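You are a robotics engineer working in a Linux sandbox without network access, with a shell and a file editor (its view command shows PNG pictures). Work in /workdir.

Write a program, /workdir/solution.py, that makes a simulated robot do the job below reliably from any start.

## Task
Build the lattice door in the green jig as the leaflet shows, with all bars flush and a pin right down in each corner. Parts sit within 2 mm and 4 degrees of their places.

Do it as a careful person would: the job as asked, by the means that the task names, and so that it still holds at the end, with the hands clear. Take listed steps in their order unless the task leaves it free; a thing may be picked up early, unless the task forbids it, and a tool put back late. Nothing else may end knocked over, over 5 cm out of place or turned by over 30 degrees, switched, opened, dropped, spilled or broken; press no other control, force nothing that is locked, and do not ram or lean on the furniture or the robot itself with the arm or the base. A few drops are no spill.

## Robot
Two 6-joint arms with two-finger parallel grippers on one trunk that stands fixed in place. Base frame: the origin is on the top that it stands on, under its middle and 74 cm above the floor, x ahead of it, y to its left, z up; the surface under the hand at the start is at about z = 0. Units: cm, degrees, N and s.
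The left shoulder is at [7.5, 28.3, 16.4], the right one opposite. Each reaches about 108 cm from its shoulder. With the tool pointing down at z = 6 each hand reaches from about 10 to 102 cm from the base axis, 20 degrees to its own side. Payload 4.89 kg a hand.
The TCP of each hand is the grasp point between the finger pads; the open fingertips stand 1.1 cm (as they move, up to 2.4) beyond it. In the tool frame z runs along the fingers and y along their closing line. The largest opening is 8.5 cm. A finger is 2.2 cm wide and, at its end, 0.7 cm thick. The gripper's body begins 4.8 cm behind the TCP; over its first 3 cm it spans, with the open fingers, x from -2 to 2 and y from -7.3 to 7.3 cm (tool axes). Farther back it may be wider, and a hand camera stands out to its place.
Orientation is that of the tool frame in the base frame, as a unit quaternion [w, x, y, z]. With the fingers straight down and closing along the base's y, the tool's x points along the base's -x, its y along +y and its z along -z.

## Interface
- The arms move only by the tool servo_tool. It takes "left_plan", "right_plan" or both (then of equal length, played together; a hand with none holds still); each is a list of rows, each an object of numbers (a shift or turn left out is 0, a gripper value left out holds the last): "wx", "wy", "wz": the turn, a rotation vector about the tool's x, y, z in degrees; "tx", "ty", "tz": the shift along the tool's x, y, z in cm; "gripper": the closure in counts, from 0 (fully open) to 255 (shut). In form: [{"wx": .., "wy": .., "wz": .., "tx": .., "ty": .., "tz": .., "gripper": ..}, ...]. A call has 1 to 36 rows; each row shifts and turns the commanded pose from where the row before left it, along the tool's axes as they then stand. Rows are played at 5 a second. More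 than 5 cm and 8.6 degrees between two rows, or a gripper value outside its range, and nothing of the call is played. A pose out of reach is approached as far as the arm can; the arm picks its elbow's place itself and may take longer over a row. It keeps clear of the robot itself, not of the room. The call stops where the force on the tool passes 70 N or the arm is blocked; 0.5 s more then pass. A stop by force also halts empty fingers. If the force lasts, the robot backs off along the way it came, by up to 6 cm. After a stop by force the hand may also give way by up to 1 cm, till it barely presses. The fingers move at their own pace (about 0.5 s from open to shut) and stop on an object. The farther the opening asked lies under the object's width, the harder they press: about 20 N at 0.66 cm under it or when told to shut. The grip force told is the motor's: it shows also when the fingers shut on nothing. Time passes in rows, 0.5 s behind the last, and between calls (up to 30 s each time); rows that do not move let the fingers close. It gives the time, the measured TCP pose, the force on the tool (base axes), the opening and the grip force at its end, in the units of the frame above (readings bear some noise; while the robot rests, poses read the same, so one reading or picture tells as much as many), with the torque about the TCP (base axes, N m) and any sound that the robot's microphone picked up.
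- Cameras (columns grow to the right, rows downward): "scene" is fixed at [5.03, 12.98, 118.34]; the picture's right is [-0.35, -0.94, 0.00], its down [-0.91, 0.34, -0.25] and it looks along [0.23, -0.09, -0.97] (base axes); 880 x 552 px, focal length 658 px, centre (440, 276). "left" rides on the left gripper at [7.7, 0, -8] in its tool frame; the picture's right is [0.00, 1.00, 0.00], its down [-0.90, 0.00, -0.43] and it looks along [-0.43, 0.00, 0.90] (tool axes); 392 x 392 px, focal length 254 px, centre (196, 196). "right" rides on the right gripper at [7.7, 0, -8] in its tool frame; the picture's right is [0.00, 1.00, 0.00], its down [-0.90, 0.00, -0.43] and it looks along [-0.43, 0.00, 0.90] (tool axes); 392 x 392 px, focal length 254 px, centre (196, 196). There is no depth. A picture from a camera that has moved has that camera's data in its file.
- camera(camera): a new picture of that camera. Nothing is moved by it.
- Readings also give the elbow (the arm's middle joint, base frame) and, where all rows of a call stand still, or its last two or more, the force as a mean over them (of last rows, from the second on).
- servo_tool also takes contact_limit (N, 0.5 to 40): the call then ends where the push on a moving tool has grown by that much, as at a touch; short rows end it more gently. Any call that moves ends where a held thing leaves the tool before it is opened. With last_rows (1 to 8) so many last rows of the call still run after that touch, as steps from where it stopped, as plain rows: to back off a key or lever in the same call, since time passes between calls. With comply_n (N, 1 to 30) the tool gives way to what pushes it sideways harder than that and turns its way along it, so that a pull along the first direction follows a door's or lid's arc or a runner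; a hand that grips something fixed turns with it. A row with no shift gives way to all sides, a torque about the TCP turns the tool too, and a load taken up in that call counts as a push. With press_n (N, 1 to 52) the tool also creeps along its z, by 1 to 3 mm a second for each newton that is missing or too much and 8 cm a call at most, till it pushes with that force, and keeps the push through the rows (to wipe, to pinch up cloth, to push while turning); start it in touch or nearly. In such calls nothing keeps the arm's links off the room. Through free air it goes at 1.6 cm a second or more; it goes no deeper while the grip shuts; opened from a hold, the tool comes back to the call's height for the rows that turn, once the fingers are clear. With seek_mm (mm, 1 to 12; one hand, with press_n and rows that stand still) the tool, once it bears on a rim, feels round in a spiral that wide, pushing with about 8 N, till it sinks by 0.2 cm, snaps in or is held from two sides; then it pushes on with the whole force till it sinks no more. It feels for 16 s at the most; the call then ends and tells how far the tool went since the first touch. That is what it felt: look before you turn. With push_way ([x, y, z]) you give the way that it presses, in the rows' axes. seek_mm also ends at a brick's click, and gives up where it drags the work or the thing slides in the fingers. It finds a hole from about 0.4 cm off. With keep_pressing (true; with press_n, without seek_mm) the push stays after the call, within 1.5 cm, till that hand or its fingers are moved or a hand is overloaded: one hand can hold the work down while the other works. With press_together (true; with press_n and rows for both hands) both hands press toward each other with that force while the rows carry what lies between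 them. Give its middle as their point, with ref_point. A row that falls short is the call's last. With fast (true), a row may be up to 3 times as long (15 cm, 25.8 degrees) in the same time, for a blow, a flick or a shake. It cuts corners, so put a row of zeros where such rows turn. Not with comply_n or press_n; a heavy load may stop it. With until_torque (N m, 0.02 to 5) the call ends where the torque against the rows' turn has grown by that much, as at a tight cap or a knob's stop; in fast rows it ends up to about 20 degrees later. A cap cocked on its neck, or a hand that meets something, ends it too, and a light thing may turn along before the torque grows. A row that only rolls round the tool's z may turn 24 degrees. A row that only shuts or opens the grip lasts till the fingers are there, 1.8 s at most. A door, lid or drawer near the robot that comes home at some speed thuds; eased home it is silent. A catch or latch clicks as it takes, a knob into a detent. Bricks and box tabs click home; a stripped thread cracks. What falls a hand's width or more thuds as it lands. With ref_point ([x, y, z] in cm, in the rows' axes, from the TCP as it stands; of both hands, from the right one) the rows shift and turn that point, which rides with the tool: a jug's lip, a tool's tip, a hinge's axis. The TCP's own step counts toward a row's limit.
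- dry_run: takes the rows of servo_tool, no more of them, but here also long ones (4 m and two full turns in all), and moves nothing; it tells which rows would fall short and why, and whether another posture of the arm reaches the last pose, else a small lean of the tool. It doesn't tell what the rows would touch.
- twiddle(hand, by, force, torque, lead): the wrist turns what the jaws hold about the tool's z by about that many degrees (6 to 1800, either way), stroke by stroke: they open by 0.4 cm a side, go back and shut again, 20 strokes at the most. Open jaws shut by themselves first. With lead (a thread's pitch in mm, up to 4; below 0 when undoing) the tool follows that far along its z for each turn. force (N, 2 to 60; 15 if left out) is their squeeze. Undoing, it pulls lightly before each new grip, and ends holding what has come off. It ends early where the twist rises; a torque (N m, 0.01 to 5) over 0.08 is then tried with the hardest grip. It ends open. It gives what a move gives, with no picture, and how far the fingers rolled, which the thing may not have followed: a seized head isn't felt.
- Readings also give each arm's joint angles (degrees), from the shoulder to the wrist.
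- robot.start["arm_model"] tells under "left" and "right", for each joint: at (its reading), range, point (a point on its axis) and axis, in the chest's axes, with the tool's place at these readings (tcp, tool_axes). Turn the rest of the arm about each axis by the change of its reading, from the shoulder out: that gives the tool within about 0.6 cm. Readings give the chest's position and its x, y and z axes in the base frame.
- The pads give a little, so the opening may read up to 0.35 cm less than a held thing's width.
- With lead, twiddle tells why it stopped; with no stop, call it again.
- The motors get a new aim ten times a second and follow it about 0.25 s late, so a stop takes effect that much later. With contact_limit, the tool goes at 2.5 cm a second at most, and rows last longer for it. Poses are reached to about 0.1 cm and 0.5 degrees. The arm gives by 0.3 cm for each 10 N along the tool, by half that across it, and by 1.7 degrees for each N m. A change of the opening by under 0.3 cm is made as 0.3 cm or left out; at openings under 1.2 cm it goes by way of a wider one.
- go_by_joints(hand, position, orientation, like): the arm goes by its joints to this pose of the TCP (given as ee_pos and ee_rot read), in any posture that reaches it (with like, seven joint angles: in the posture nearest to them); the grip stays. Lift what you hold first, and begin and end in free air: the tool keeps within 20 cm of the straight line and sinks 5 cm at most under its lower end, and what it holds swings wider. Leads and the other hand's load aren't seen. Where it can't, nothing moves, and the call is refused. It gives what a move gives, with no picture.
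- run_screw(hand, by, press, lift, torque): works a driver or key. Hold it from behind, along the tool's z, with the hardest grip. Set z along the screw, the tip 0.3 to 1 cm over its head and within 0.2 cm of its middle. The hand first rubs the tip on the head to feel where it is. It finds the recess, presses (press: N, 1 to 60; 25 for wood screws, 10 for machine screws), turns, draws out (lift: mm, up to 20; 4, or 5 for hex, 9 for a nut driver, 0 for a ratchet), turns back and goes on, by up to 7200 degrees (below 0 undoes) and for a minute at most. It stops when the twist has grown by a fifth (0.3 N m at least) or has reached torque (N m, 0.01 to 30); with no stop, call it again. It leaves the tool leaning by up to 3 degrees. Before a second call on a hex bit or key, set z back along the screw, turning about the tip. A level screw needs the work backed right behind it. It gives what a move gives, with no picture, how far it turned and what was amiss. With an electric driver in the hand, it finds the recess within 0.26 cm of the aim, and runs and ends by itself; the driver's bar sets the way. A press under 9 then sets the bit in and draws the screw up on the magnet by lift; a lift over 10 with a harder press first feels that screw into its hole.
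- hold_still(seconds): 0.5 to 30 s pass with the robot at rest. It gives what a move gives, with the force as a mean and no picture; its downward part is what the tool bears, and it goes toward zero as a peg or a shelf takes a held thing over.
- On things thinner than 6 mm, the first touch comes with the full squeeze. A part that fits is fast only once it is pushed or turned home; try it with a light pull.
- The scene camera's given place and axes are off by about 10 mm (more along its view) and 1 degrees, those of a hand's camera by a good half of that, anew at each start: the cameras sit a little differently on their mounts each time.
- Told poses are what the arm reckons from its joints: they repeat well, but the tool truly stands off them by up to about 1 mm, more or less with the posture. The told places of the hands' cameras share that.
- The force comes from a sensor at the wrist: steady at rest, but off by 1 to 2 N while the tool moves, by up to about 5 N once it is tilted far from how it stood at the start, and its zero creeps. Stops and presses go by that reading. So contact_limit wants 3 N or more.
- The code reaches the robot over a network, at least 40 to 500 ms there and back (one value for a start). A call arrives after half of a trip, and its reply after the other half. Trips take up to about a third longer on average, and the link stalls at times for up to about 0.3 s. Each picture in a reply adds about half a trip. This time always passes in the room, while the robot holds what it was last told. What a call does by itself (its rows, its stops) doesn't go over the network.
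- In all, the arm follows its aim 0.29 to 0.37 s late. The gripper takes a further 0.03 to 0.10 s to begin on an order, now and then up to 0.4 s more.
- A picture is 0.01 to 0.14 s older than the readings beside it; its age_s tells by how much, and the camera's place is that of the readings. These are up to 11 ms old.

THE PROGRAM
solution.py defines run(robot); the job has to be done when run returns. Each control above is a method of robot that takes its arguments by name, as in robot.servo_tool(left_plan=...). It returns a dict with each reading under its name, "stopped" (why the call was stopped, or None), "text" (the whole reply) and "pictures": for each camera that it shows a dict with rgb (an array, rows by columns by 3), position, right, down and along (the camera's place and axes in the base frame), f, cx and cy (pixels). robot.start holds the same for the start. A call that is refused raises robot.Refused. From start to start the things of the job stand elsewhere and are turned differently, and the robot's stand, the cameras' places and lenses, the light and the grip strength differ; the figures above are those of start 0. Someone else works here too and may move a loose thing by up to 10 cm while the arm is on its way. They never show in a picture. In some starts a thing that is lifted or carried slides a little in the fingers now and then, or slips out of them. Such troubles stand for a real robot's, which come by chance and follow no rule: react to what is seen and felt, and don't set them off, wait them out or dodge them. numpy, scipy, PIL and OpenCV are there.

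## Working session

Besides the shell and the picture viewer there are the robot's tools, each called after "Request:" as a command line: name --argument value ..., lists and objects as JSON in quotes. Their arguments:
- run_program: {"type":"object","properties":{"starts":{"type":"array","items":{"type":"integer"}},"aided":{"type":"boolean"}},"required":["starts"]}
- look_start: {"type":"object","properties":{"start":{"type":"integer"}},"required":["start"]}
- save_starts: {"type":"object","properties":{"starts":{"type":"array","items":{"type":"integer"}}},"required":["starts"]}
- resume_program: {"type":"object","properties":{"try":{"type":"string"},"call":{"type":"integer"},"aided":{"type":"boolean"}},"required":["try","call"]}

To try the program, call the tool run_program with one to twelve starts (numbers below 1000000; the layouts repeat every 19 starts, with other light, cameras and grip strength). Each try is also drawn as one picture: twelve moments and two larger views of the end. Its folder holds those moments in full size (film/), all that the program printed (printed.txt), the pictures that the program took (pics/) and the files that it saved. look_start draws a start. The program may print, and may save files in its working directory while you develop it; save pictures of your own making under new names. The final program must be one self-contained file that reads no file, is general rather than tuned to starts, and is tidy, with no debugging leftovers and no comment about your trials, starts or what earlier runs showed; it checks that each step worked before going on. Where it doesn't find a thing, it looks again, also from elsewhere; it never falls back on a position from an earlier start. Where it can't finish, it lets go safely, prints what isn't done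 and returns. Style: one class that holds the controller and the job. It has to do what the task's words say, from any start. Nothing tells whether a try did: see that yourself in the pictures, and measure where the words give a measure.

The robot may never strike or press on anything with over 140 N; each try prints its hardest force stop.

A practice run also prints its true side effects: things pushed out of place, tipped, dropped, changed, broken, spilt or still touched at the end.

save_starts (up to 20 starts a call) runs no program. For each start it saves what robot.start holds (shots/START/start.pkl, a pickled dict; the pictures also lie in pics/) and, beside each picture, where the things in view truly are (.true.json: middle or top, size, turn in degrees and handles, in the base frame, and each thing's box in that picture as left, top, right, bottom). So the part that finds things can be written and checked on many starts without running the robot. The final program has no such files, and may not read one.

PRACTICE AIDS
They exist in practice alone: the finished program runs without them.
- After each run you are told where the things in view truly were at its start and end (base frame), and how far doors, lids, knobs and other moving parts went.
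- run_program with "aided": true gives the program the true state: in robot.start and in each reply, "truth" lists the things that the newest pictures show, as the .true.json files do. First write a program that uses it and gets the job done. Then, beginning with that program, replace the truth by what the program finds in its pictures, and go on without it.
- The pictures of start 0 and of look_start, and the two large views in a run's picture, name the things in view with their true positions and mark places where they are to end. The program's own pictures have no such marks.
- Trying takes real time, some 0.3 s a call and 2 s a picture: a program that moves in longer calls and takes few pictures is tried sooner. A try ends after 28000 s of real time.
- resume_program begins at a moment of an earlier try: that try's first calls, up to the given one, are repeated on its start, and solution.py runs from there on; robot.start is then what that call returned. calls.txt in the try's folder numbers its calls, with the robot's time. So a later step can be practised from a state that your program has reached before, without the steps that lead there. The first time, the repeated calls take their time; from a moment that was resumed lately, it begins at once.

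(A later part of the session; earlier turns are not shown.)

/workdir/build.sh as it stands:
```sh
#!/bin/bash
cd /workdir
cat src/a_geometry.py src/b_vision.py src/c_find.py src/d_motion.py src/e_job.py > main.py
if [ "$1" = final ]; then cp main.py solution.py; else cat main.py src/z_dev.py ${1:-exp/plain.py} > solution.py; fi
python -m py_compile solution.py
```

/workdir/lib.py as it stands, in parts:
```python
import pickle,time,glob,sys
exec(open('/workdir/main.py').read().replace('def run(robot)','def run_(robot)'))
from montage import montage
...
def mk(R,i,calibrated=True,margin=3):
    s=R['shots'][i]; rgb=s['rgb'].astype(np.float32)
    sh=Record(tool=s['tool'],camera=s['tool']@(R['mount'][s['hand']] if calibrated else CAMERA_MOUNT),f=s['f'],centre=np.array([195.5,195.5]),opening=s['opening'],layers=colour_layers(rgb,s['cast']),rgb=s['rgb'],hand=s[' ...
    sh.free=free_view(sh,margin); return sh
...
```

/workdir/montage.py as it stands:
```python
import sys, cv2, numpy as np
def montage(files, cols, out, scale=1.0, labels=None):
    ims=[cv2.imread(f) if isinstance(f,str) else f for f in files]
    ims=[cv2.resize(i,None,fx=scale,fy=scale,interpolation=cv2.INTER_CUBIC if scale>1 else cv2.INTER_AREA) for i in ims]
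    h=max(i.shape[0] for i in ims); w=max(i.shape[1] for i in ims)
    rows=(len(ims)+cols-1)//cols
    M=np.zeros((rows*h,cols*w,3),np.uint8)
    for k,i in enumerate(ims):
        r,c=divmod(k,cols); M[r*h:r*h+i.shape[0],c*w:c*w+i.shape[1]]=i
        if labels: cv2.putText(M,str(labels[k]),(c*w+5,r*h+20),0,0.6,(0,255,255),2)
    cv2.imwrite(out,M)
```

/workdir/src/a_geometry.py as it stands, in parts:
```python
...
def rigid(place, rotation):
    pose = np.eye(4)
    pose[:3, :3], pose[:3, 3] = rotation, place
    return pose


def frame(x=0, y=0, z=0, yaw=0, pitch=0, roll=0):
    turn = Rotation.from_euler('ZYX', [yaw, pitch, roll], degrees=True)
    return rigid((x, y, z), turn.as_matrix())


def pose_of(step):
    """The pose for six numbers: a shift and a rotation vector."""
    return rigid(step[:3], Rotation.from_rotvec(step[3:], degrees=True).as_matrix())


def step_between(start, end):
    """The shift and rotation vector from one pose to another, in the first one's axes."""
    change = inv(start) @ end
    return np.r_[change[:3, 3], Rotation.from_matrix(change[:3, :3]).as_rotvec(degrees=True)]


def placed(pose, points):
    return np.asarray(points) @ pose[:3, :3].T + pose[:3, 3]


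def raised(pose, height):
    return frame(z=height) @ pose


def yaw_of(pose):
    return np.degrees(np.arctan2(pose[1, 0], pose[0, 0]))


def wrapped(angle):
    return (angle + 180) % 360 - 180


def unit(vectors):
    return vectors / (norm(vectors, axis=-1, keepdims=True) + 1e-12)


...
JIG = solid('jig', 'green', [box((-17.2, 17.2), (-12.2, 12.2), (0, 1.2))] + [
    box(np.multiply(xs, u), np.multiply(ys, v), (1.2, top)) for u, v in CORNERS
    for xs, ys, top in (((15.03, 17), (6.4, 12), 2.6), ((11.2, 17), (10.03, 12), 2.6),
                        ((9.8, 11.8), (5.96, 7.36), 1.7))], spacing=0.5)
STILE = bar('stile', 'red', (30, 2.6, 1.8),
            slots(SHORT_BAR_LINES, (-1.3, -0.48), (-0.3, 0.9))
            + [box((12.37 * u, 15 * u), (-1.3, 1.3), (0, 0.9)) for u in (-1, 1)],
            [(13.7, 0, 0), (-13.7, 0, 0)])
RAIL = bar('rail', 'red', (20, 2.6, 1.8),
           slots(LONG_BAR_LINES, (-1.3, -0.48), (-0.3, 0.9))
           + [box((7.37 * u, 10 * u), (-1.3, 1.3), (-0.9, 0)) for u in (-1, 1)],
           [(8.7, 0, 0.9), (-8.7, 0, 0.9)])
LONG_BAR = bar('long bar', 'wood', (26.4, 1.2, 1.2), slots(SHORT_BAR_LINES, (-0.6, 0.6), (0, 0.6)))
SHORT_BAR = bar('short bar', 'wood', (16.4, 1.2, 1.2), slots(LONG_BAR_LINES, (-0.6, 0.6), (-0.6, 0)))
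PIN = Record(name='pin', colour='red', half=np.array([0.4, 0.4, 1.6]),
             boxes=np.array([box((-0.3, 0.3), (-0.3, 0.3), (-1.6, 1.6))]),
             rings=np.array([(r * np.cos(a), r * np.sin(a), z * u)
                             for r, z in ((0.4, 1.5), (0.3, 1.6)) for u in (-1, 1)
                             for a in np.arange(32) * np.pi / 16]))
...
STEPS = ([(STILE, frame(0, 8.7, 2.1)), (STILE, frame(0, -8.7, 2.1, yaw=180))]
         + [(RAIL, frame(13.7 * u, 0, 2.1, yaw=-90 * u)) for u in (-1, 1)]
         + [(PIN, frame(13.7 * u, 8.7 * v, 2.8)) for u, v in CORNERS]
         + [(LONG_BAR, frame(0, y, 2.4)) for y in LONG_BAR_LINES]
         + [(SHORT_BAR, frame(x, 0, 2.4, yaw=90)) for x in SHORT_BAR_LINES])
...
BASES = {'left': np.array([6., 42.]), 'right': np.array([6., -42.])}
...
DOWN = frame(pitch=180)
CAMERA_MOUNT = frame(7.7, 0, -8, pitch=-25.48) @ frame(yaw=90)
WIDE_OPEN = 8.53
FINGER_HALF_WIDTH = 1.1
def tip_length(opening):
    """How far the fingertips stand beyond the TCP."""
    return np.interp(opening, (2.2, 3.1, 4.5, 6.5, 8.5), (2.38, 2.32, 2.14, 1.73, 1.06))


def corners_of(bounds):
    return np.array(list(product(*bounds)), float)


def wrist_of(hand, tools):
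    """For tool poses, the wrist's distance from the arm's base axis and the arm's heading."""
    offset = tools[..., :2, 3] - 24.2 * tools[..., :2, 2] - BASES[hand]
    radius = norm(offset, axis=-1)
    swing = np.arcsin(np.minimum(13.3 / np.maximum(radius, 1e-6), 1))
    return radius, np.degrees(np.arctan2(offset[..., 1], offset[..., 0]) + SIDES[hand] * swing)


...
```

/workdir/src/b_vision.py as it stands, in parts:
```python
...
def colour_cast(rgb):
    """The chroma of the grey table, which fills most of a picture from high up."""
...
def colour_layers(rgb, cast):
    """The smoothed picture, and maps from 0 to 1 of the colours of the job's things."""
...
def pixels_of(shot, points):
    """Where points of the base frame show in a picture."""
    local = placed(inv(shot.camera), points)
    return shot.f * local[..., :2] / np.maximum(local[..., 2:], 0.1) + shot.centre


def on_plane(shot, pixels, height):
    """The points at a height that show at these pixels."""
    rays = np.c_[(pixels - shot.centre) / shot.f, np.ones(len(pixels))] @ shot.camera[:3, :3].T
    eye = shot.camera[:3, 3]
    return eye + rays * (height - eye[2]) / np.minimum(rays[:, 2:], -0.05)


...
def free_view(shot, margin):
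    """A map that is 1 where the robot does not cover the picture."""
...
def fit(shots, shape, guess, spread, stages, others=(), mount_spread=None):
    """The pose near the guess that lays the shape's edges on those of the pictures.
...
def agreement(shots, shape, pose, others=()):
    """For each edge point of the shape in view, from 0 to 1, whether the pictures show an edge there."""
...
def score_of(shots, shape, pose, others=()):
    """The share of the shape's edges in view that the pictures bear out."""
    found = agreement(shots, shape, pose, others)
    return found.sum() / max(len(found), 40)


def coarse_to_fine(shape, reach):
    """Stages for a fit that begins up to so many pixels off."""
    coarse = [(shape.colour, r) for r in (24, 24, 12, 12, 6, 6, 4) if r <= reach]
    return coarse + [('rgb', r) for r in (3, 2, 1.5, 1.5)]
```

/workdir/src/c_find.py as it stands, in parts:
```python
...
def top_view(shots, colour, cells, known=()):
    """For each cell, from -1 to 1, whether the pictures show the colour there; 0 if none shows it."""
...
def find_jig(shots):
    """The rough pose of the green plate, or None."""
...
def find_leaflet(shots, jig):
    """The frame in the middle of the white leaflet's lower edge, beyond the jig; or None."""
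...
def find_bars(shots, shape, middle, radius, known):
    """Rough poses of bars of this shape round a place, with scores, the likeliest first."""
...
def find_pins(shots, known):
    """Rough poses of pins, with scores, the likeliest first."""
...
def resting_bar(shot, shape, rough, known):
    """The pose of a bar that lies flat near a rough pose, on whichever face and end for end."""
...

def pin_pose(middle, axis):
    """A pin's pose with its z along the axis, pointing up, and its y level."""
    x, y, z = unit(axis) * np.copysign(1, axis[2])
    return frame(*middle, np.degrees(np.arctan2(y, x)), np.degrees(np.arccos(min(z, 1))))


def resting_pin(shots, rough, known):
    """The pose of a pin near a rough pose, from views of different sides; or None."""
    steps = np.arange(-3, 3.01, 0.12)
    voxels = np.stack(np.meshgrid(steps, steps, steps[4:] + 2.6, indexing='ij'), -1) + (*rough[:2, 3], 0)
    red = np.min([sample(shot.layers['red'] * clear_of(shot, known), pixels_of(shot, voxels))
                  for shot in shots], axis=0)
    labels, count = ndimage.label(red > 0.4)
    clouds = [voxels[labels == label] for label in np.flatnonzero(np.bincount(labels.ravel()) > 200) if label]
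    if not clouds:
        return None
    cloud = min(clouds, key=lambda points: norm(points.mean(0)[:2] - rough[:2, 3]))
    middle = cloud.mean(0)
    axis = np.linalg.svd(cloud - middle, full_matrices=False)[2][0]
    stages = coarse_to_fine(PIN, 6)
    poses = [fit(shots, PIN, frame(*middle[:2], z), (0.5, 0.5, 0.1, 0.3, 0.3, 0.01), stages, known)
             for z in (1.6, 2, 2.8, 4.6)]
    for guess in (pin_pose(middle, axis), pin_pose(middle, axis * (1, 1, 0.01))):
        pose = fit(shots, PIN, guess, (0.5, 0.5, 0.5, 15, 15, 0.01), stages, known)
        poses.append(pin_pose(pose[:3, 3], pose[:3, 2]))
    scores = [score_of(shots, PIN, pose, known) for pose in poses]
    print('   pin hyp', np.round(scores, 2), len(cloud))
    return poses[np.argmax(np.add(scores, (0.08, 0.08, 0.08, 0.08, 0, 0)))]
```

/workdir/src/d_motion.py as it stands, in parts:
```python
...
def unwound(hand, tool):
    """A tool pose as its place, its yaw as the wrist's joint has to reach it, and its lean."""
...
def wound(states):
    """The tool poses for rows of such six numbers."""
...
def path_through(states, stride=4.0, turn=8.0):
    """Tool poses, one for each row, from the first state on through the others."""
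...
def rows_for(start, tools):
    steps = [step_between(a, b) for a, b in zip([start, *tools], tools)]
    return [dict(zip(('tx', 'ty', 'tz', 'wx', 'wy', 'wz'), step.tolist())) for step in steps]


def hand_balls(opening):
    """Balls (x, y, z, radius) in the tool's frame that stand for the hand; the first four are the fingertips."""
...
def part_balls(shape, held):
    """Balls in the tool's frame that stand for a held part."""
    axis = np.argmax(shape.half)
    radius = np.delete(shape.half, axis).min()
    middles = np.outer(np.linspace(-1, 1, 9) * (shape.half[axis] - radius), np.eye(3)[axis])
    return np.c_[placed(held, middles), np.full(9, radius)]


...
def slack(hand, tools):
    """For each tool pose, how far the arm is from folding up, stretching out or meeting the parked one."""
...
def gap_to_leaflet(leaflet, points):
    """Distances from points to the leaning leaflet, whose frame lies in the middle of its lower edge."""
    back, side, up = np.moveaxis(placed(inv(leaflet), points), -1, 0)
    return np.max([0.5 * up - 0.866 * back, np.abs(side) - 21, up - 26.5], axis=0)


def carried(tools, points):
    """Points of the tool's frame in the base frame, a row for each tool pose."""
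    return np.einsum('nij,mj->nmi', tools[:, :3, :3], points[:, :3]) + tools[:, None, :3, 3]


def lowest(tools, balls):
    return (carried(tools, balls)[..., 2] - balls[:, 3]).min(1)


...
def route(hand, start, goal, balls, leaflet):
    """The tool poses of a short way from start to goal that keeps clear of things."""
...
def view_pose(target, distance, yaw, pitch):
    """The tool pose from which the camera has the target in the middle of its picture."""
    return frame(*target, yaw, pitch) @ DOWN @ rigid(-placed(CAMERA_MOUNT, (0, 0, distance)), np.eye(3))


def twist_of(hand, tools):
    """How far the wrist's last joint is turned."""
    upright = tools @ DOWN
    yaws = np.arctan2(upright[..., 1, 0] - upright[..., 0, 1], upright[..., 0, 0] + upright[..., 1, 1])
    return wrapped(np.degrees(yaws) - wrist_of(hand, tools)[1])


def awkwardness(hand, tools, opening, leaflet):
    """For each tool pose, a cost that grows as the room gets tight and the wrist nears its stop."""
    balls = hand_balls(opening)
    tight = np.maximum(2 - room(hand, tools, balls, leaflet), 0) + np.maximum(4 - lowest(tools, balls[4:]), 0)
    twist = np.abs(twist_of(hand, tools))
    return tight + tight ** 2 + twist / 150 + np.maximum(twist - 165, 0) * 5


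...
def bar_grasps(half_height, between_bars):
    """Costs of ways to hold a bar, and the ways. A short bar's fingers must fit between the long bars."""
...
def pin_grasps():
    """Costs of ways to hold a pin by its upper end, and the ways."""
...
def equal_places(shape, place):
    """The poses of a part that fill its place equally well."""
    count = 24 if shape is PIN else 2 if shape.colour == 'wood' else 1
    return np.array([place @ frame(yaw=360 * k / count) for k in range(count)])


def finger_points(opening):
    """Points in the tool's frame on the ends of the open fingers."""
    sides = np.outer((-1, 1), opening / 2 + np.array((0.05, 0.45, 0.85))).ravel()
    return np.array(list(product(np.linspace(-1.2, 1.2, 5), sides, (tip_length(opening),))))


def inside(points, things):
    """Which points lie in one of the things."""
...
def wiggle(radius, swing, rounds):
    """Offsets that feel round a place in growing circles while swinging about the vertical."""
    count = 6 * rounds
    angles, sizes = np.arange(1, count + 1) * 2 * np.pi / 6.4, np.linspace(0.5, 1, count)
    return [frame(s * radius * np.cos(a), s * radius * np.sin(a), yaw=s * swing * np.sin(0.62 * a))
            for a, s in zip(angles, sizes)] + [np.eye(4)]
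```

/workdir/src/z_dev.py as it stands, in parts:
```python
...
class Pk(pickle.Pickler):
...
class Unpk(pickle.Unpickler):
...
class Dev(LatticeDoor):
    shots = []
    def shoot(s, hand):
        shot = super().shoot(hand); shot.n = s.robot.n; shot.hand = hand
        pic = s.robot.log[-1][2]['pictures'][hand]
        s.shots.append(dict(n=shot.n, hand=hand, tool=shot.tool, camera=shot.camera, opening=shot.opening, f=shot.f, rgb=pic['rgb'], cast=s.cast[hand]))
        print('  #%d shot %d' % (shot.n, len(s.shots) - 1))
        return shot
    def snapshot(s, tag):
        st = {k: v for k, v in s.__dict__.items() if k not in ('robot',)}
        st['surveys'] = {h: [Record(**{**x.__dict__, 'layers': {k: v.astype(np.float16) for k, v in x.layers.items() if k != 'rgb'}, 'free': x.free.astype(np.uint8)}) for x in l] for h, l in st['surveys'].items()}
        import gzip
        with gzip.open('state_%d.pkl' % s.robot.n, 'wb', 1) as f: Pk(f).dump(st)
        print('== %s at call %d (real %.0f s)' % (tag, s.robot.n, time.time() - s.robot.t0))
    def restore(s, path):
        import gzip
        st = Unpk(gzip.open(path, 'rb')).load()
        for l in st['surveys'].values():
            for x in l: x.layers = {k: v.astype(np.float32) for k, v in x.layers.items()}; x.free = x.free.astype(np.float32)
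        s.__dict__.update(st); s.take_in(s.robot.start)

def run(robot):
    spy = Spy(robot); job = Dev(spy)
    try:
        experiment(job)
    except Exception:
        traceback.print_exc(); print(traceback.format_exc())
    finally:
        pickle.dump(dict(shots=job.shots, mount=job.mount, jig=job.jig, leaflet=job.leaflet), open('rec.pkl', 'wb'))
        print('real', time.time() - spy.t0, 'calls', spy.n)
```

```bash
cd /workdir && python - <<'E'
s=open('src/c_find.py').read()
s=s.replace("    print('   pin hyp', np.round(scores, 2), len(cloud))\n","")
s=s.replace("for z in (1.6, 2, 2.8, 4.6)]","for z in (1.6, 2)]").replace("(0.08, 0.08, 0.08, 0.08, 0, 0)","(0.12, 0.12, 0, 0)")
s=s.replace('''def pin_pose(''','''def propped_bar(shots, shape, rough, known):
    """The pose of a bar that lies on other things, from views of different sides."""
    ends = pixels_of(shots[0], placed(rough, np.outer((-1, 1), (shape.half[0], 0, 0))))
    levels = [on_plane(shots[0], ends, height) for height in np.arange(0.6, 6, 0.3)]
    pairs = np.array([(first[0], second[1]) for first, second in product(levels, repeat=2)])
    lines = np.linspace(pairs[:, 0], pairs[:, 1], 40, axis=1)
    shown = np.mean([top_view([shot], shape.colour, lines, known) for shot in shots[1:]], axis=(0, 2))
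    start, end = pairs[shown >= shown.max() - 0.03].mean(0)
    x, y, z = unit(end - start)
    level = frame(*(start + end) / 2, np.degrees(np.arctan2(y, x)), -np.degrees(np.arcsin(z)))
    poses = [fit(shots, shape, level @ frame(yaw=turn, roll=roll), (1, 0.5, 0.5, 10, 3, 3),
                 coarse_to_fine(shape, 12), known) for roll, turn in product((0, 90, 180, 270), (0, 180))]
    return max(poses, key=lambda pose: (agreement(shots, shape, pose, known) - 0.6).sum())


def pin_pose(''')
open('src/c_find.py','w').write(s)
E
cat > src/e_job.py <<'E'


# ---------------------------------------------------------------- the job

PARKING = {'left': frame(51, 33, 58) @ DOWN, 'right': frame(51, -33, 58) @ DOWN}
SURVEY = {'left': [(46, 30), (28, 14), (30, 38), (40, 58)],
          'right': [(48, -50), (28, -56), (24, -36), (16, -18), (20, 2), (46, 12), (46, -20)]}
TRAVEL_HEIGHT = 5.4
FINGER_PLAY = 0.7


class LatticeDoor:
    """The controller of both arms and the job of building the door."""

    def __init__(self, robot):
        self.robot = robot
        self.tool, self.opening = {}, {}
        self.take_in(robot.start)
        self.mount = dict.fromkeys(BASES, CAMERA_MOUNT)
        self.cast, self.jig, self.table = {}, {}, {}
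        self.leaflet = frame(48, 0)
        self.hand = 'right'
        self.load = None
        self.surveys, self.leads, self.taken, self.built = [], {}, [], []

    def note(self, *words):
        print('   ', *words)

    # ------------------------------------------------------------ moving

    def take_in(self, reply):
        for hand in BASES:
            w, x, y, z = reply[f'{hand}_ee_rot']
            self.tool[hand] = rigid(reply[f'{hand}_ee_pos'], Rotation.from_quat((x, y, z, w)).as_matrix())
            self.opening[hand] = reply[f'{hand}_grip_width']
        return reply

    @property
    def here(self):
        return self.tool[self.hand]

    def play(self, rows, **options):
        """Plays rows with the working hand, in several calls if need be. Returns the last reply."""
        for begin in range(0, len(rows), 36):
            reply = self.take_in(self.robot.servo_tool(**{f'{self.hand}_plan': rows[begin:begin + 36]}, **options))
            if reply['stopped']:
                break
        return reply

    def rows_through(self, goals, stride=4.0):
        return rows_for(self.here, path_through([unwound(self.hand, pose) for pose in (self.here, *goals)], stride))

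    def is_at(self, goal, within=0.5):
        error = step_between(self.here, goal)
        return norm(error[:3]) < within and norm(error[3:]) < 4 * within

    def move(self, *goals, stride=4.0, **options):
        """Goes straight through the goals. Tells whether the hand arrived."""
        self.play(self.rows_through(goals, stride), **options)
        return self.is_at(goals[-1])

    def balls(self, opening=0):
        hand = hand_balls(max(self.opening[self.hand], opening))
        return hand if self.load is None else np.r_[hand, part_balls(self.load.shape, self.load.held)]

    def travel(self, goal, opening=None):
        """Rises clear of the work and goes to the goal round whatever is in the way. Tells whether it arrived."""
        rise = min(TRAVEL_HEIGHT, lowest(goal[None], self.balls())[0]) - lowest(self.here[None], self.balls())[0]
        lifts = [raised(self.here, h) for h in np.linspace(0, rise, int(rise / 2.2) + 2)[1:]] if rise > 0.3 else []
        way = route(self.hand, [self.here, *lifts][-1], goal, self.balls(opening or 0), self.leaflet)
        rows = rows_for(self.here, [*lifts, *way])
        if opening is not None:
            rows[len(lifts)].update(grip(opening))
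        self.play(rows)
        return self.is_at(goal)

    def can_reach(self, *goals):
        rows = self.rows_through(goals, 8)
        return 'fall short' not in self.robot.dry_run(**{f'{self.hand}_plan': rows[:36]})['text']

    def work_with(self, hand):
        """Makes this hand the working one, with the other parked high up."""
        if hand != self.hand:
            self.travel(PARKING[self.hand], WIDE_OPEN)
            self.hand = hand

    def press(self, rows, force):
        return self.play(rows, press_n=force, push_way=(-self.here[2, :3]).tolist())

    def touch(self, place, force):
        """Presses the shut fingertips on a place from above. Returns the height at which they rest."""
        turn = self.here[:3, :3]
        corner = turn @ (FINGER_HALF_WIDTH * np.clip(-10 * turn[2, 0], -1, 1), 0, tip_length(0))
        self.move(rigid(place + (0, 0, 0.25) - corner, turn), stride=1.5, contact_limit=force)
        for _ in range(4):
            before = self.here[2, 3]
            reply = self.press([{}] * 5, force)
            if reply[f'{self.hand}_force'][2] > 0.4 * force or before - self.here[2, 3] < 0.05:
                break
        return self.here[2, 3] + corner[2]

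    # ------------------------------------------------------------ looking

    def shoot(self):
        """A new picture of the hand's camera. Its axes tell the tool's more finely than the readings."""
        hand = self.hand
        picture = self.robot.camera(camera=hand)['pictures'][hand]
        axes = Rotation.from_matrix(np.transpose([picture[name] for name in ('right', 'down', 'along')]))
        self.tool[hand] = tool = rigid(self.here[:3, 3], axes.as_matrix() @ CAMERA_MOUNT[:3, :3].T)
        rgb = np.asarray(picture['rgb'], np.float32)
        if hand not in self.cast:
            self.cast[hand] = colour_cast(rgb)
        shot = Record(hand=hand, tool=tool, camera=tool @ self.mount[hand], opening=self.opening[hand],
                      f=picture['f'], centre=np.array([picture['cx'], picture['cy']]) - 0.5,
                      layers=colour_layers(rgb, self.cast[hand]))
        shot.free = free_view(shot, 3 if hand in self.jig else 16)
        return shot

    def look(self, target, distance, yaw=None, pitch=10, unlike=None):
        """Takes a picture of the target from the easy pose that is most like the one asked."""
        if yaw is None:
            yaw = wrist_of(self.hand, frame(*target))[1]
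        choices = np.array(list(product(range(-165, 181, 15), (0, 12, -12, 24, 36, 48), (0, 5, 10))))
        tools = np.array([view_pose(target, distance + c[2], yaw + c[0], pitch + c[1]) for c in choices])
        costs = np.abs(choices) @ (1 / 40, 1 / 12, 1 / 4) + awkwardness(self.hand, tools, WIDE_OPEN, self.leaflet)
        costs += 5 * np.maximum(TRAVEL_HEIGHT - lowest(tools, hand_balls(WIDE_OPEN)), 0)
        if unlike is not None:
            apart = norm((tools @ CAMERA_MOUNT)[:, :3, 2] - unlike.camera[:3, 2], axis=1)
            costs += 30 * np.maximum(0.6 - apart, 0)
        self.travel(tools[np.argmin(costs)], WIDE_OPEN)
        return self.shoot()

    def calibrate(self):
        """Finds the jig, and from views of it the camera's true place on the hand."""
        hand, shots = self.hand, []
        for x, y in ((36, 0), (36, 18), (36, -18), (46, 0), (26, 0)):
            shots.append(self.look((x, y, 0), 48, 0, 15))
            rough = find_jig(shots)
            if rough is not None:
                break
        else:
            raise RuntimeError('the jig is not to be seen')
        self.leaflet = frame(rough[0, 3] + 17, rough[1, 3])
        shots.append(self.look(rough[:3, 3], 34, -50, 15))
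        corners = [placed(rough, (12.5 * u, 8.5 * v, 1.2)) for u, v in ((-1, 1), (-1, -1), (1, -1), (1, 1))]
        shots += [self.look(corner, 19, yaw, 5) for corner, yaw in zip(corners, (-80, -25, 25, 80))]
        self.travel(frame(*rough[:2, 3], 4.8, yaw=60) @ DOWN, 0)
        self.table[hand] = self.touch(placed(rough, (0, 0, 1.2)), 6) - 1.2
        spread = (3, 3, 0.001, 0.03, 0.03, 3)
        jig = fit(shots, JIG, rough, spread, coarse_to_fine(JIG, 24), mount_spread=(1, 1, 1, 1, 1, 1))
        self.note(hand, 'table', self.table[hand], step_between(np.eye(4), jig), score_of(shots, JIG, jig),
                  step_between(shots[0].tool @ CAMERA_MOUNT, shots[0].camera))
        if score_of(shots, JIG, jig) < 0.6:
            raise RuntimeError('the jig could not be measured')
        self.jig[hand], self.mount[hand] = jig, inv(shots[0].tool) @ shots[0].camera
        self.surveys += shots[:-4]

    def survey(self, shift=(0, 0)):
        """Looks over the working hand's side of the table."""
        self.surveys += [self.look((*np.add(spot, shift), 0), 38, pitch=20) for spot in SURVEY[self.hand]]
        leaflet = find_leaflet(self.surveys, self.jig[self.hand])
        self.leaflet = self.leaflet if leaflet is None else leaflet
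        self.note('leaflet', None if leaflet is None else step_between(np.eye(4), leaflet))

    def known(self):
        """The jig and what is built in it."""
        jig = self.jig[self.hand]
        return [(JIG, jig)] + [(shape, jig @ place) for shape, place in self.built]

    def next_lead(self, shape):
        """The rough pose of a part that the surveys show and that has not been tried; or None."""
        if shape.name not in self.leads:
            masks = self.known() + self.taken
            found = (find_pins(self.surveys, masks) if shape is PIN
                     else find_bars(self.surveys, shape, (35, 0), 68, masks))
            self.leads[shape.name] = [pose for score, pose in found if score > 0.25
                                      and gap_to_leaflet(self.leaflet, pose[:3, 3]) > 0]
            self.note('leads', [(round(float(a), 2), p[:2, 3].round(1).tolist()) for a, p in found])
        leads = self.leads[shape.name]
        while leads:
            lead = leads.pop(0)
            if all(norm(lead[:2, 3] - pose[:2, 3]) > 1.5 for kind, pose in self.taken if kind is shape):
                return lead
        return None

    def examine_bar(self, shape, rough):
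        """Measures a bar that lies near a rough pose. Returns its pose and the pictures, or None."""
        heading = wrist_of(self.hand, rough)[1]
        yaw = heading + wrapped(2 * (yaw_of(rough) - heading)) / 2
        shots, known = [self.look(rough[:3, 3], shape.half[0] + 12, yaw, 20)], self.known()
        found = find_bars(shots, shape, rough[:2, 3], 11, known)
        if not found:
            return None
        near = max(found, key=lambda pair: pair[0] - norm(pair[1][:2, 3] - rough[:2, 3]) / 30)[1]
        pose = resting_bar(shots[0], shape, near, known)
        self.note('seen', [round(float(a), 2) for a, _ in found], step_between(np.eye(4), pose), score_of(shots, shape, pose, known))
        if score_of(shots, shape, pose, known) < 0.75:
            shots.append(self.look(near[:3, 3], shape.half[0] + 14, yaw + 90, 0, shots[0]))
            pose = propped_bar(shots, shape, near, known)
            self.note('propped', step_between(np.eye(4), pose), score_of(shots, shape, pose, known))
        return (pose, shots) if score_of(shots, shape, pose, known) > 0.6 else None

    def examine_pin(self, rough):
        """Measures a pin near a rough pose. Returns its pose and the pictures, or None."""
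        known = self.known()
        shots = [self.look(rough[:3, 3], 20, wrist_of(self.hand, rough)[1] + 40, 0)]
        near = [pose for _, pose in find_pins(shots, known) if norm(pose[:2, 3] - rough[:2, 3]) < 12]
        if not near:
            return None
        rough = min(near, key=lambda pose: norm(pose[:2, 3] - rough[:2, 3]))
        shots.append(self.look(rough[:3, 3], 18, wrist_of(self.hand, rough)[1] - 40, 0, shots[0]))
        pose = resting_pin(shots, rough, known)
        if pose is not None:
            self.note('seen', pose[:3, 3], pose[:3, 2], score_of(shots, PIN, pose, known))
        return (pose, shots) if pose is not None and score_of(shots, PIN, pose, known) > 0.5 else None

    # ------------------------------------------------------------ one part

    def choose_grasp(self, shape, pose, shots, place):
        """The easiest grasp, in the part's frame, that is clear of other things and serves its place."""
        opening = 2 * shape.half[1] + FINGER_PLAY
        costs, grasps = pin_grasps() if shape is PIN else bar_grasps(shape.half[2], shape is SHORT_BAR)
        tools = pose @ grasps
        costs = costs + awkwardness(self.hand, tools, opening, self.leaflet)
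        costs += np.abs(wrapped(twist_of(self.hand, tools) - twist_of(self.hand, self.here))) / 200
        fingers = carried(tools, finger_points(opening))
        heights = fingers[..., 2].min(1)
        blocked = inside(fingers, self.known())
        for colour, top in (('red', 3.6 if shape is PIN else 1.8), ('wood', 1.6 if shape is PIN else 1.2)):
            spots = fingers * (1, 1, 0) + (0, 0, top if shape is not PIN or colour == 'wood' else 2.6)
            shown = np.min([top_view([shot], colour, spots) for shot in shots], axis=0) > 0
            blocked |= shown & (fingers[..., 2] < top + 0.1)
        costs += 20 * blocked.mean(1) + 100 * np.maximum(0.1 - heights, 0)
        best = np.argsort(costs)[:30]
        ends = np.min([awkwardness(self.hand, end @ grasps[best], opening, self.leaflet)
                       for end in equal_places(shape, place)], axis=0)
        for choice in best[np.argsort(costs[best] + ends)]:
            if self.can_reach(standoff(tools[choice]), tools[choice]):
                self.note('grasp', costs[choice], step_between(DOWN, grasps[choice]), blocked.mean(1)[choice])
                return grasps[choice]
        return None

    def pick(self, shape, pose, shots, grasp):
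        """Takes the part, after a last look at it. Tells whether it is in the hand."""
        width, known = 2 * shape.half[1], self.known()
        if not self.travel(standoff(pose @ grasp), width + FINGER_PLAY):
            return False
        shot = self.shoot()
        spread = (0.1, 0.1, 0.03, 0.3, 0.3, 0.01) if shape is PIN else (0.2, 0.2, 0.02, 0.1, 0.1, 0.5)
        new = fit([*shots, shot], shape, pose, spread, coarse_to_fine(shape, 0), known)
        self.note('late look', step_between(pose, new), score_of([shot], shape, new, known))
        pose = new
        if score_of([shot], shape, pose, known) < 0.45:
            return False
        start = self.here
        if self.move(pose @ grasp @ frame(z=-2.2), pose @ grasp, stride=1.1, contact_limit=6):
            error = step_between(pose @ grasp, self.here)
            self.note('at grasp', error)
            self.play([grip(0)])
            if abs(self.opening[self.hand] - width) < 0.3:
                self.load = Record(shape=shape, held=inv(grasp @ pose_of(error * (1, 0, 1, 0, 1, 0))), source=pose)
                self.taken.append((shape, pose))
                if slack(self.hand, raised(self.here, 3)[None])[0] < 0:
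                    self.move(self.here @ frame(z=-4), stride=2)
                return True
            self.play([grip(max(width, self.opening[self.hand]) + FINGER_PLAY)])
        self.move(start, stride=2)
        return False

    def holds(self):
        return self.opening[self.hand] > 2 * self.load.shape.half[1] - 0.35

    def measure_load(self):
        """Measures how the part sits in the fingers, where it may have slid."""
        shot, shape = self.shoot(), self.load.shape
        guess = shot.tool @ self.load.held
        if shape is PIN:
            firm = fit([shot], PIN, guess, (0.05, 0.05, 0.3, 0.3, 0.3, 0.01), coarse_to_fine(shape, 12))
            loose = fit([shot], PIN, firm, (0.3, 0.3, 0.5, 5, 5, 0.01), coarse_to_fine(shape, 12))
        else:
            firm = fit([shot], shape, guess, (0.3, 0.1, 0.01, 0.1, 0.05, 0.5), coarse_to_fine(shape, 6))
            loose = fit([shot], shape, guess, (0.5, 0.1, 0.5, 0.1, 3, 0.5), coarse_to_fine(shape, 24))
        scores = [score_of([shot], shape, pose) for pose in (firm, loose)]
        self.note('in hand', step_between(guess, firm), step_between(guess, loose), np.round(scores, 2))
        self.load.held = inv(shot.tool) @ (loose if scores[1] > scores[0] + 0.1 else firm)

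    def carry(self, place):
        """Brings the held part over its place. Returns the pose that it is to take there, or None."""
        load = self.load
        ends = equal_places(load.shape, place)
        tools = ends @ inv(load.held)
        costs = awkwardness(self.hand, tools, 2 * load.shape.half[1], self.leaflet)
        costs += np.abs(twist_of(self.hand, tools) - twist_of(self.hand, self.here)) / 100
        end = ends[np.argmin(costs)]
        arrived = self.travel(raised(end, TRAVEL_HEIGHT + load.shape.half[2] - end[2, 3]) @ inv(load.held))
        return end if arrived and self.holds() else None

    def insert(self, end):
        """Lowers the held part into its place, feeling round where it catches."""
        shape, held = self.load.shape, self.load.held
        goal = end @ inv(held)
        short = max(0, 3.15 - lowest(goal[None], hand_balls(0))[0]) if shape is PIN else 0
        self.move(raised(goal, 2.1), stride=1.5)
        self.note('over', step_between(raised(end, 2.1), self.here @ held))
        self.move(raised(goal, short - 0.1), stride=0.35, contact_limit=7)
        self.note('down', step_between(end, self.here @ held), short)
        for radius in (0.12, 0.2, 0.3):
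            if self.here[2, 3] - goal[2, 3] < short + 0.12 or not self.holds():
                break
            if shape is PIN:
                self.play([{}] * 4, press_n=10, seek_mm=3 + 10 * radius, push_way=(-self.here[2, :3]).tolist())
            else:
                self.press(rows_for(goal, [end @ offset @ inv(held) for offset in wiggle(radius, 2 * radius, 2)]), 7)
            self.note('wiggled', step_between(end, self.here @ held))

    def let_go(self):
        """Opens the fingers, draws them off the part and shuts them over it. Returns the part's pose."""
        pose = self.here @ self.load.held
        top = placed(pose, corners_of(np.outer(self.load.shape.half, (-1, 1))))[:, 2].max()
        rise = top + 0.6 - lowest(self.here[None], hand_balls(0)[:4])[0]
        rows = self.rows_through([raised(self.here, rise)], 1.2)
        self.play([grip(2 * self.load.shape.half[1] + FINGER_PLAY), *rows, grip(0)])
        self.load = None
        return pose

    def is_seated(self, shape, place):
        """Presses on the part, and tells whether its top is as low as it has to be."""
        top = placed(place, (0, 0, shape.half[2]))
        height = self.touch(top, 10) - self.table[self.hand] - top[2]
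        self.note('top', height)
        return abs(height) < 0.14

    def install(self, shape, place):
        """Finds a part of this shape and seats it in its place in the jig."""
        lead, surveys = None, 0
        for _ in range(12):
            lead = self.next_lead(shape) if lead is None else lead
            if lead is None:
                if surveys == 2:
                    break
                surveys += 1
                self.surveys, self.leads, self.taken = [], {}, []
                for hand in sorted(BASES, key=lambda hand: hand != self.hand):
                    self.work_with(hand)
                    self.survey((3 * surveys, -4 * surveys))
                continue
            self.work_with(min(BASES, key=lambda hand: norm(lead[:2, 3] - BASES[hand]) + 35 * (hand != self.hand)))
            target = self.jig[self.hand] @ place
            seen = self.examine_pin(lead) if shape is PIN else self.examine_bar(shape, lead)
            grasp = seen and self.choose_grasp(shape, *seen, target)
            if grasp is None:
                lead = None
                continue
            lead = seen[0]
            if not self.pick(shape, *seen, grasp):
                continue
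            end = self.carry(target)
            if end is None:
                lead = self.here @ self.load.held
                if self.holds():
                    raise RuntimeError('the jig is out of reach')
                self.load = None
                continue
            self.measure_load()
            self.insert(end)
            lead = self.let_go()
            if self.is_seated(shape, target):
                self.built.append((shape, place))
                return
        raise RuntimeError(f'no {shape.name} could be found and seated')

    def prepare(self):
        plans = {f'{hand}_plan': rows_for(self.tool[hand], wound(np.linspace(
            unwound(hand, self.tool[hand]), unwound(hand, PARKING[hand]), 21)[1:])) for hand in BASES}
        self.take_in(self.robot.servo_tool(**plans))
        for hand in ('right', 'left'):
            self.work_with(hand)
            self.calibrate()
            self.survey()
E
cat >> src/d_motion.py <<'E'


def grip(opening):
    """A row that sets the fingers to an opening."""
    return {'gripper': round(255 * (1 - min(opening / WIDE_OPEN, 1)))}


def standoff(tool):
    """The pose, back along the fingers, from which a grasp is approached."""
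    return tool @ frame(z=-max(3, (4.8 - lowest(tool[None], hand_balls(0))[0]) / max(-tool[2, 2], 0.5)))
E
python - <<'E'
s=open('/workdir/src/z_dev.py').read()
s=s.replace("""    def shoot(s, hand):
        shot = super().shoot(hand); shot.n = s.robot.n; shot.hand = hand""","""    def shoot(s):
        hand = s.hand; shot = super().shoot(); shot.n = s.robot.n""")
a=s.index("    def snapshot"); b=s.index("def run(robot)")
s=s[:a]+'''    def snapshot(s, tag):
        st = {k: v for k, v in s.__dict__.items() if k not in ('robot',)}
        st['surveys'] = [Record(**{k: v for k, v in x.__dict__.items() if k not in ('layers', 'free')}) for x in s.surveys]
        with open('state_%d.pkl' % (s.robot.n + s.base), 'wb') as f: Pk(f).dump(st)
        print('== %s at call %d (real %.0f s, cpu %.0f s)' % (tag, s.robot.n + s.base, time.time() - s.robot.t0, time.process_time()))
    def restore(s, path):
        s.__dict__.update(Unpk(open(path, 'rb')).load()); s.take_in(s.robot.start)
        s.base = int(path.split('_')[-1][:-4])
        for x in s.surveys: x.layers = colour_layers(x.raw.astype(np.float32), s.cast[x.hand]); x.free = free_view(x, 3)

'''+s[b:]
s=s.replace("    shots = []\n","    shots = []; base = 0\n").replace("        print('  #%d shot","        shot.raw = pic['rgb']\n        print('  #%d shot")
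s=s.replace("dict(shots=job.shots,","dict(shots=job.shots, built=[(a.name, b) for a, b in job.built],")
open('/workdir/src/z_dev.py','w').write(s)
E
cat > exp/plain.py <<'E'

def experiment(job):
    job.prepare()
    job.snapshot('prepared')
    for shape, place in STEPS:
        job.install(shape, place)
        job.snapshot('done ' + shape.name)
    job.travel(PARKING[job.hand], WIDE_OPEN)
    print('ALL DONE')
E
./build.sh; cat > t.py <<'E'
exec(open('lib.py').read())
R=load(7)
sh=[mk(R,i) for i in [0,1,2,7,8,9,10,11,12,13,14,15,16,21,22,23,24,25]]; known=[(JIG,R['jig']['left'])]
for shape in (STILE,RAIL,SHORT_BAR,LONG_BAR):
    t=time.time(); print(shape.name,[(round(float(a),2),p[:2,3].round(1),int(yaw_of(p))) for a,p in find_bars(sh,shape,(35,0),68,known)],time.time()-t)
t=time.time();print([(round(float(a),2),p[:2,3].round(1)) for a,p in find_pins(sh,known)],time.time()-t)
E
python t.py
```

```text
stile [(0.92, array([36.8, 38. ]), 0), (0.83, array([28.6, 32.2]), -4), (0.38, array([13.6, 33.4]), -4), (0.37, array([ 36.2, -12.2]), -22), (0.33, array([  9.6, -22. ]), -73), (0.13, array([ 8. , 35.8]), -15)] 4.337249755859375
rail [(0.97, array([  9.6, -22. ]), -73), (0.97, array([34.8, 38. ]), 0), (0.94, array([ 40.6, -14.2]), -22), (0.9, array([25.2, 32.4]), -6), (0.69, array([35.2, 31.4]), -6), (0.65, array([44.8, 38. ]), 0), (0.41, array([15.2, 33.4]), -6), (0.23, array([24.8, 38. ]), 0)] 4.010234117507935
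short bar [(0.85, array([54.2,  6.8]), -78), (0.75, array([ 35. , -39.4]), -76), (0.67, array([39.4, 55. ]), -16), (0.67, array([ 39.6, -26. ]), 6), (0.66, array([40.4, 48.2]), 0), (0.59, array([ 34.4, -21.8]), 0), (0.53, array([32.2, 48.2]), 0), (0.48, array([41. , 43.2]), 4), (0.34, array([ 25. , -20.8]), -89), (0.31, array([ 22.8, -20.8]), -89)] 3.739370822906494
long bar [(0.6, array([39.4, 55. ]), -16), (0.54, array([35.8, 48.2]), 1), (0.37, array([41. , 43.2]), 4), (0.24, array([ 34.6, -26.6]), 6), (0.2, array([ 33.8, -34.4]), -76), (0.17, array([53.4, 10.6]), -78), (0.17, array([ 32.2, -21.8]), 0)] 4.3163580894470215
[(1.0, array([28.1, 31.4])), (1.0, array([16.1, 32.4])), (1.0, array([68.4, 29.8])), (0.89, array([ 20.1, -33.5])), (0.88, array([ 26.3, -24.7])), (0.86, array([66.9, 20.8])), (0.73, array([ 23.9, -15.6])), (0.71, array([ 23.9, -19.3])), (0.7, array([67. ,  6.2]))] 3.3187015056610107
```

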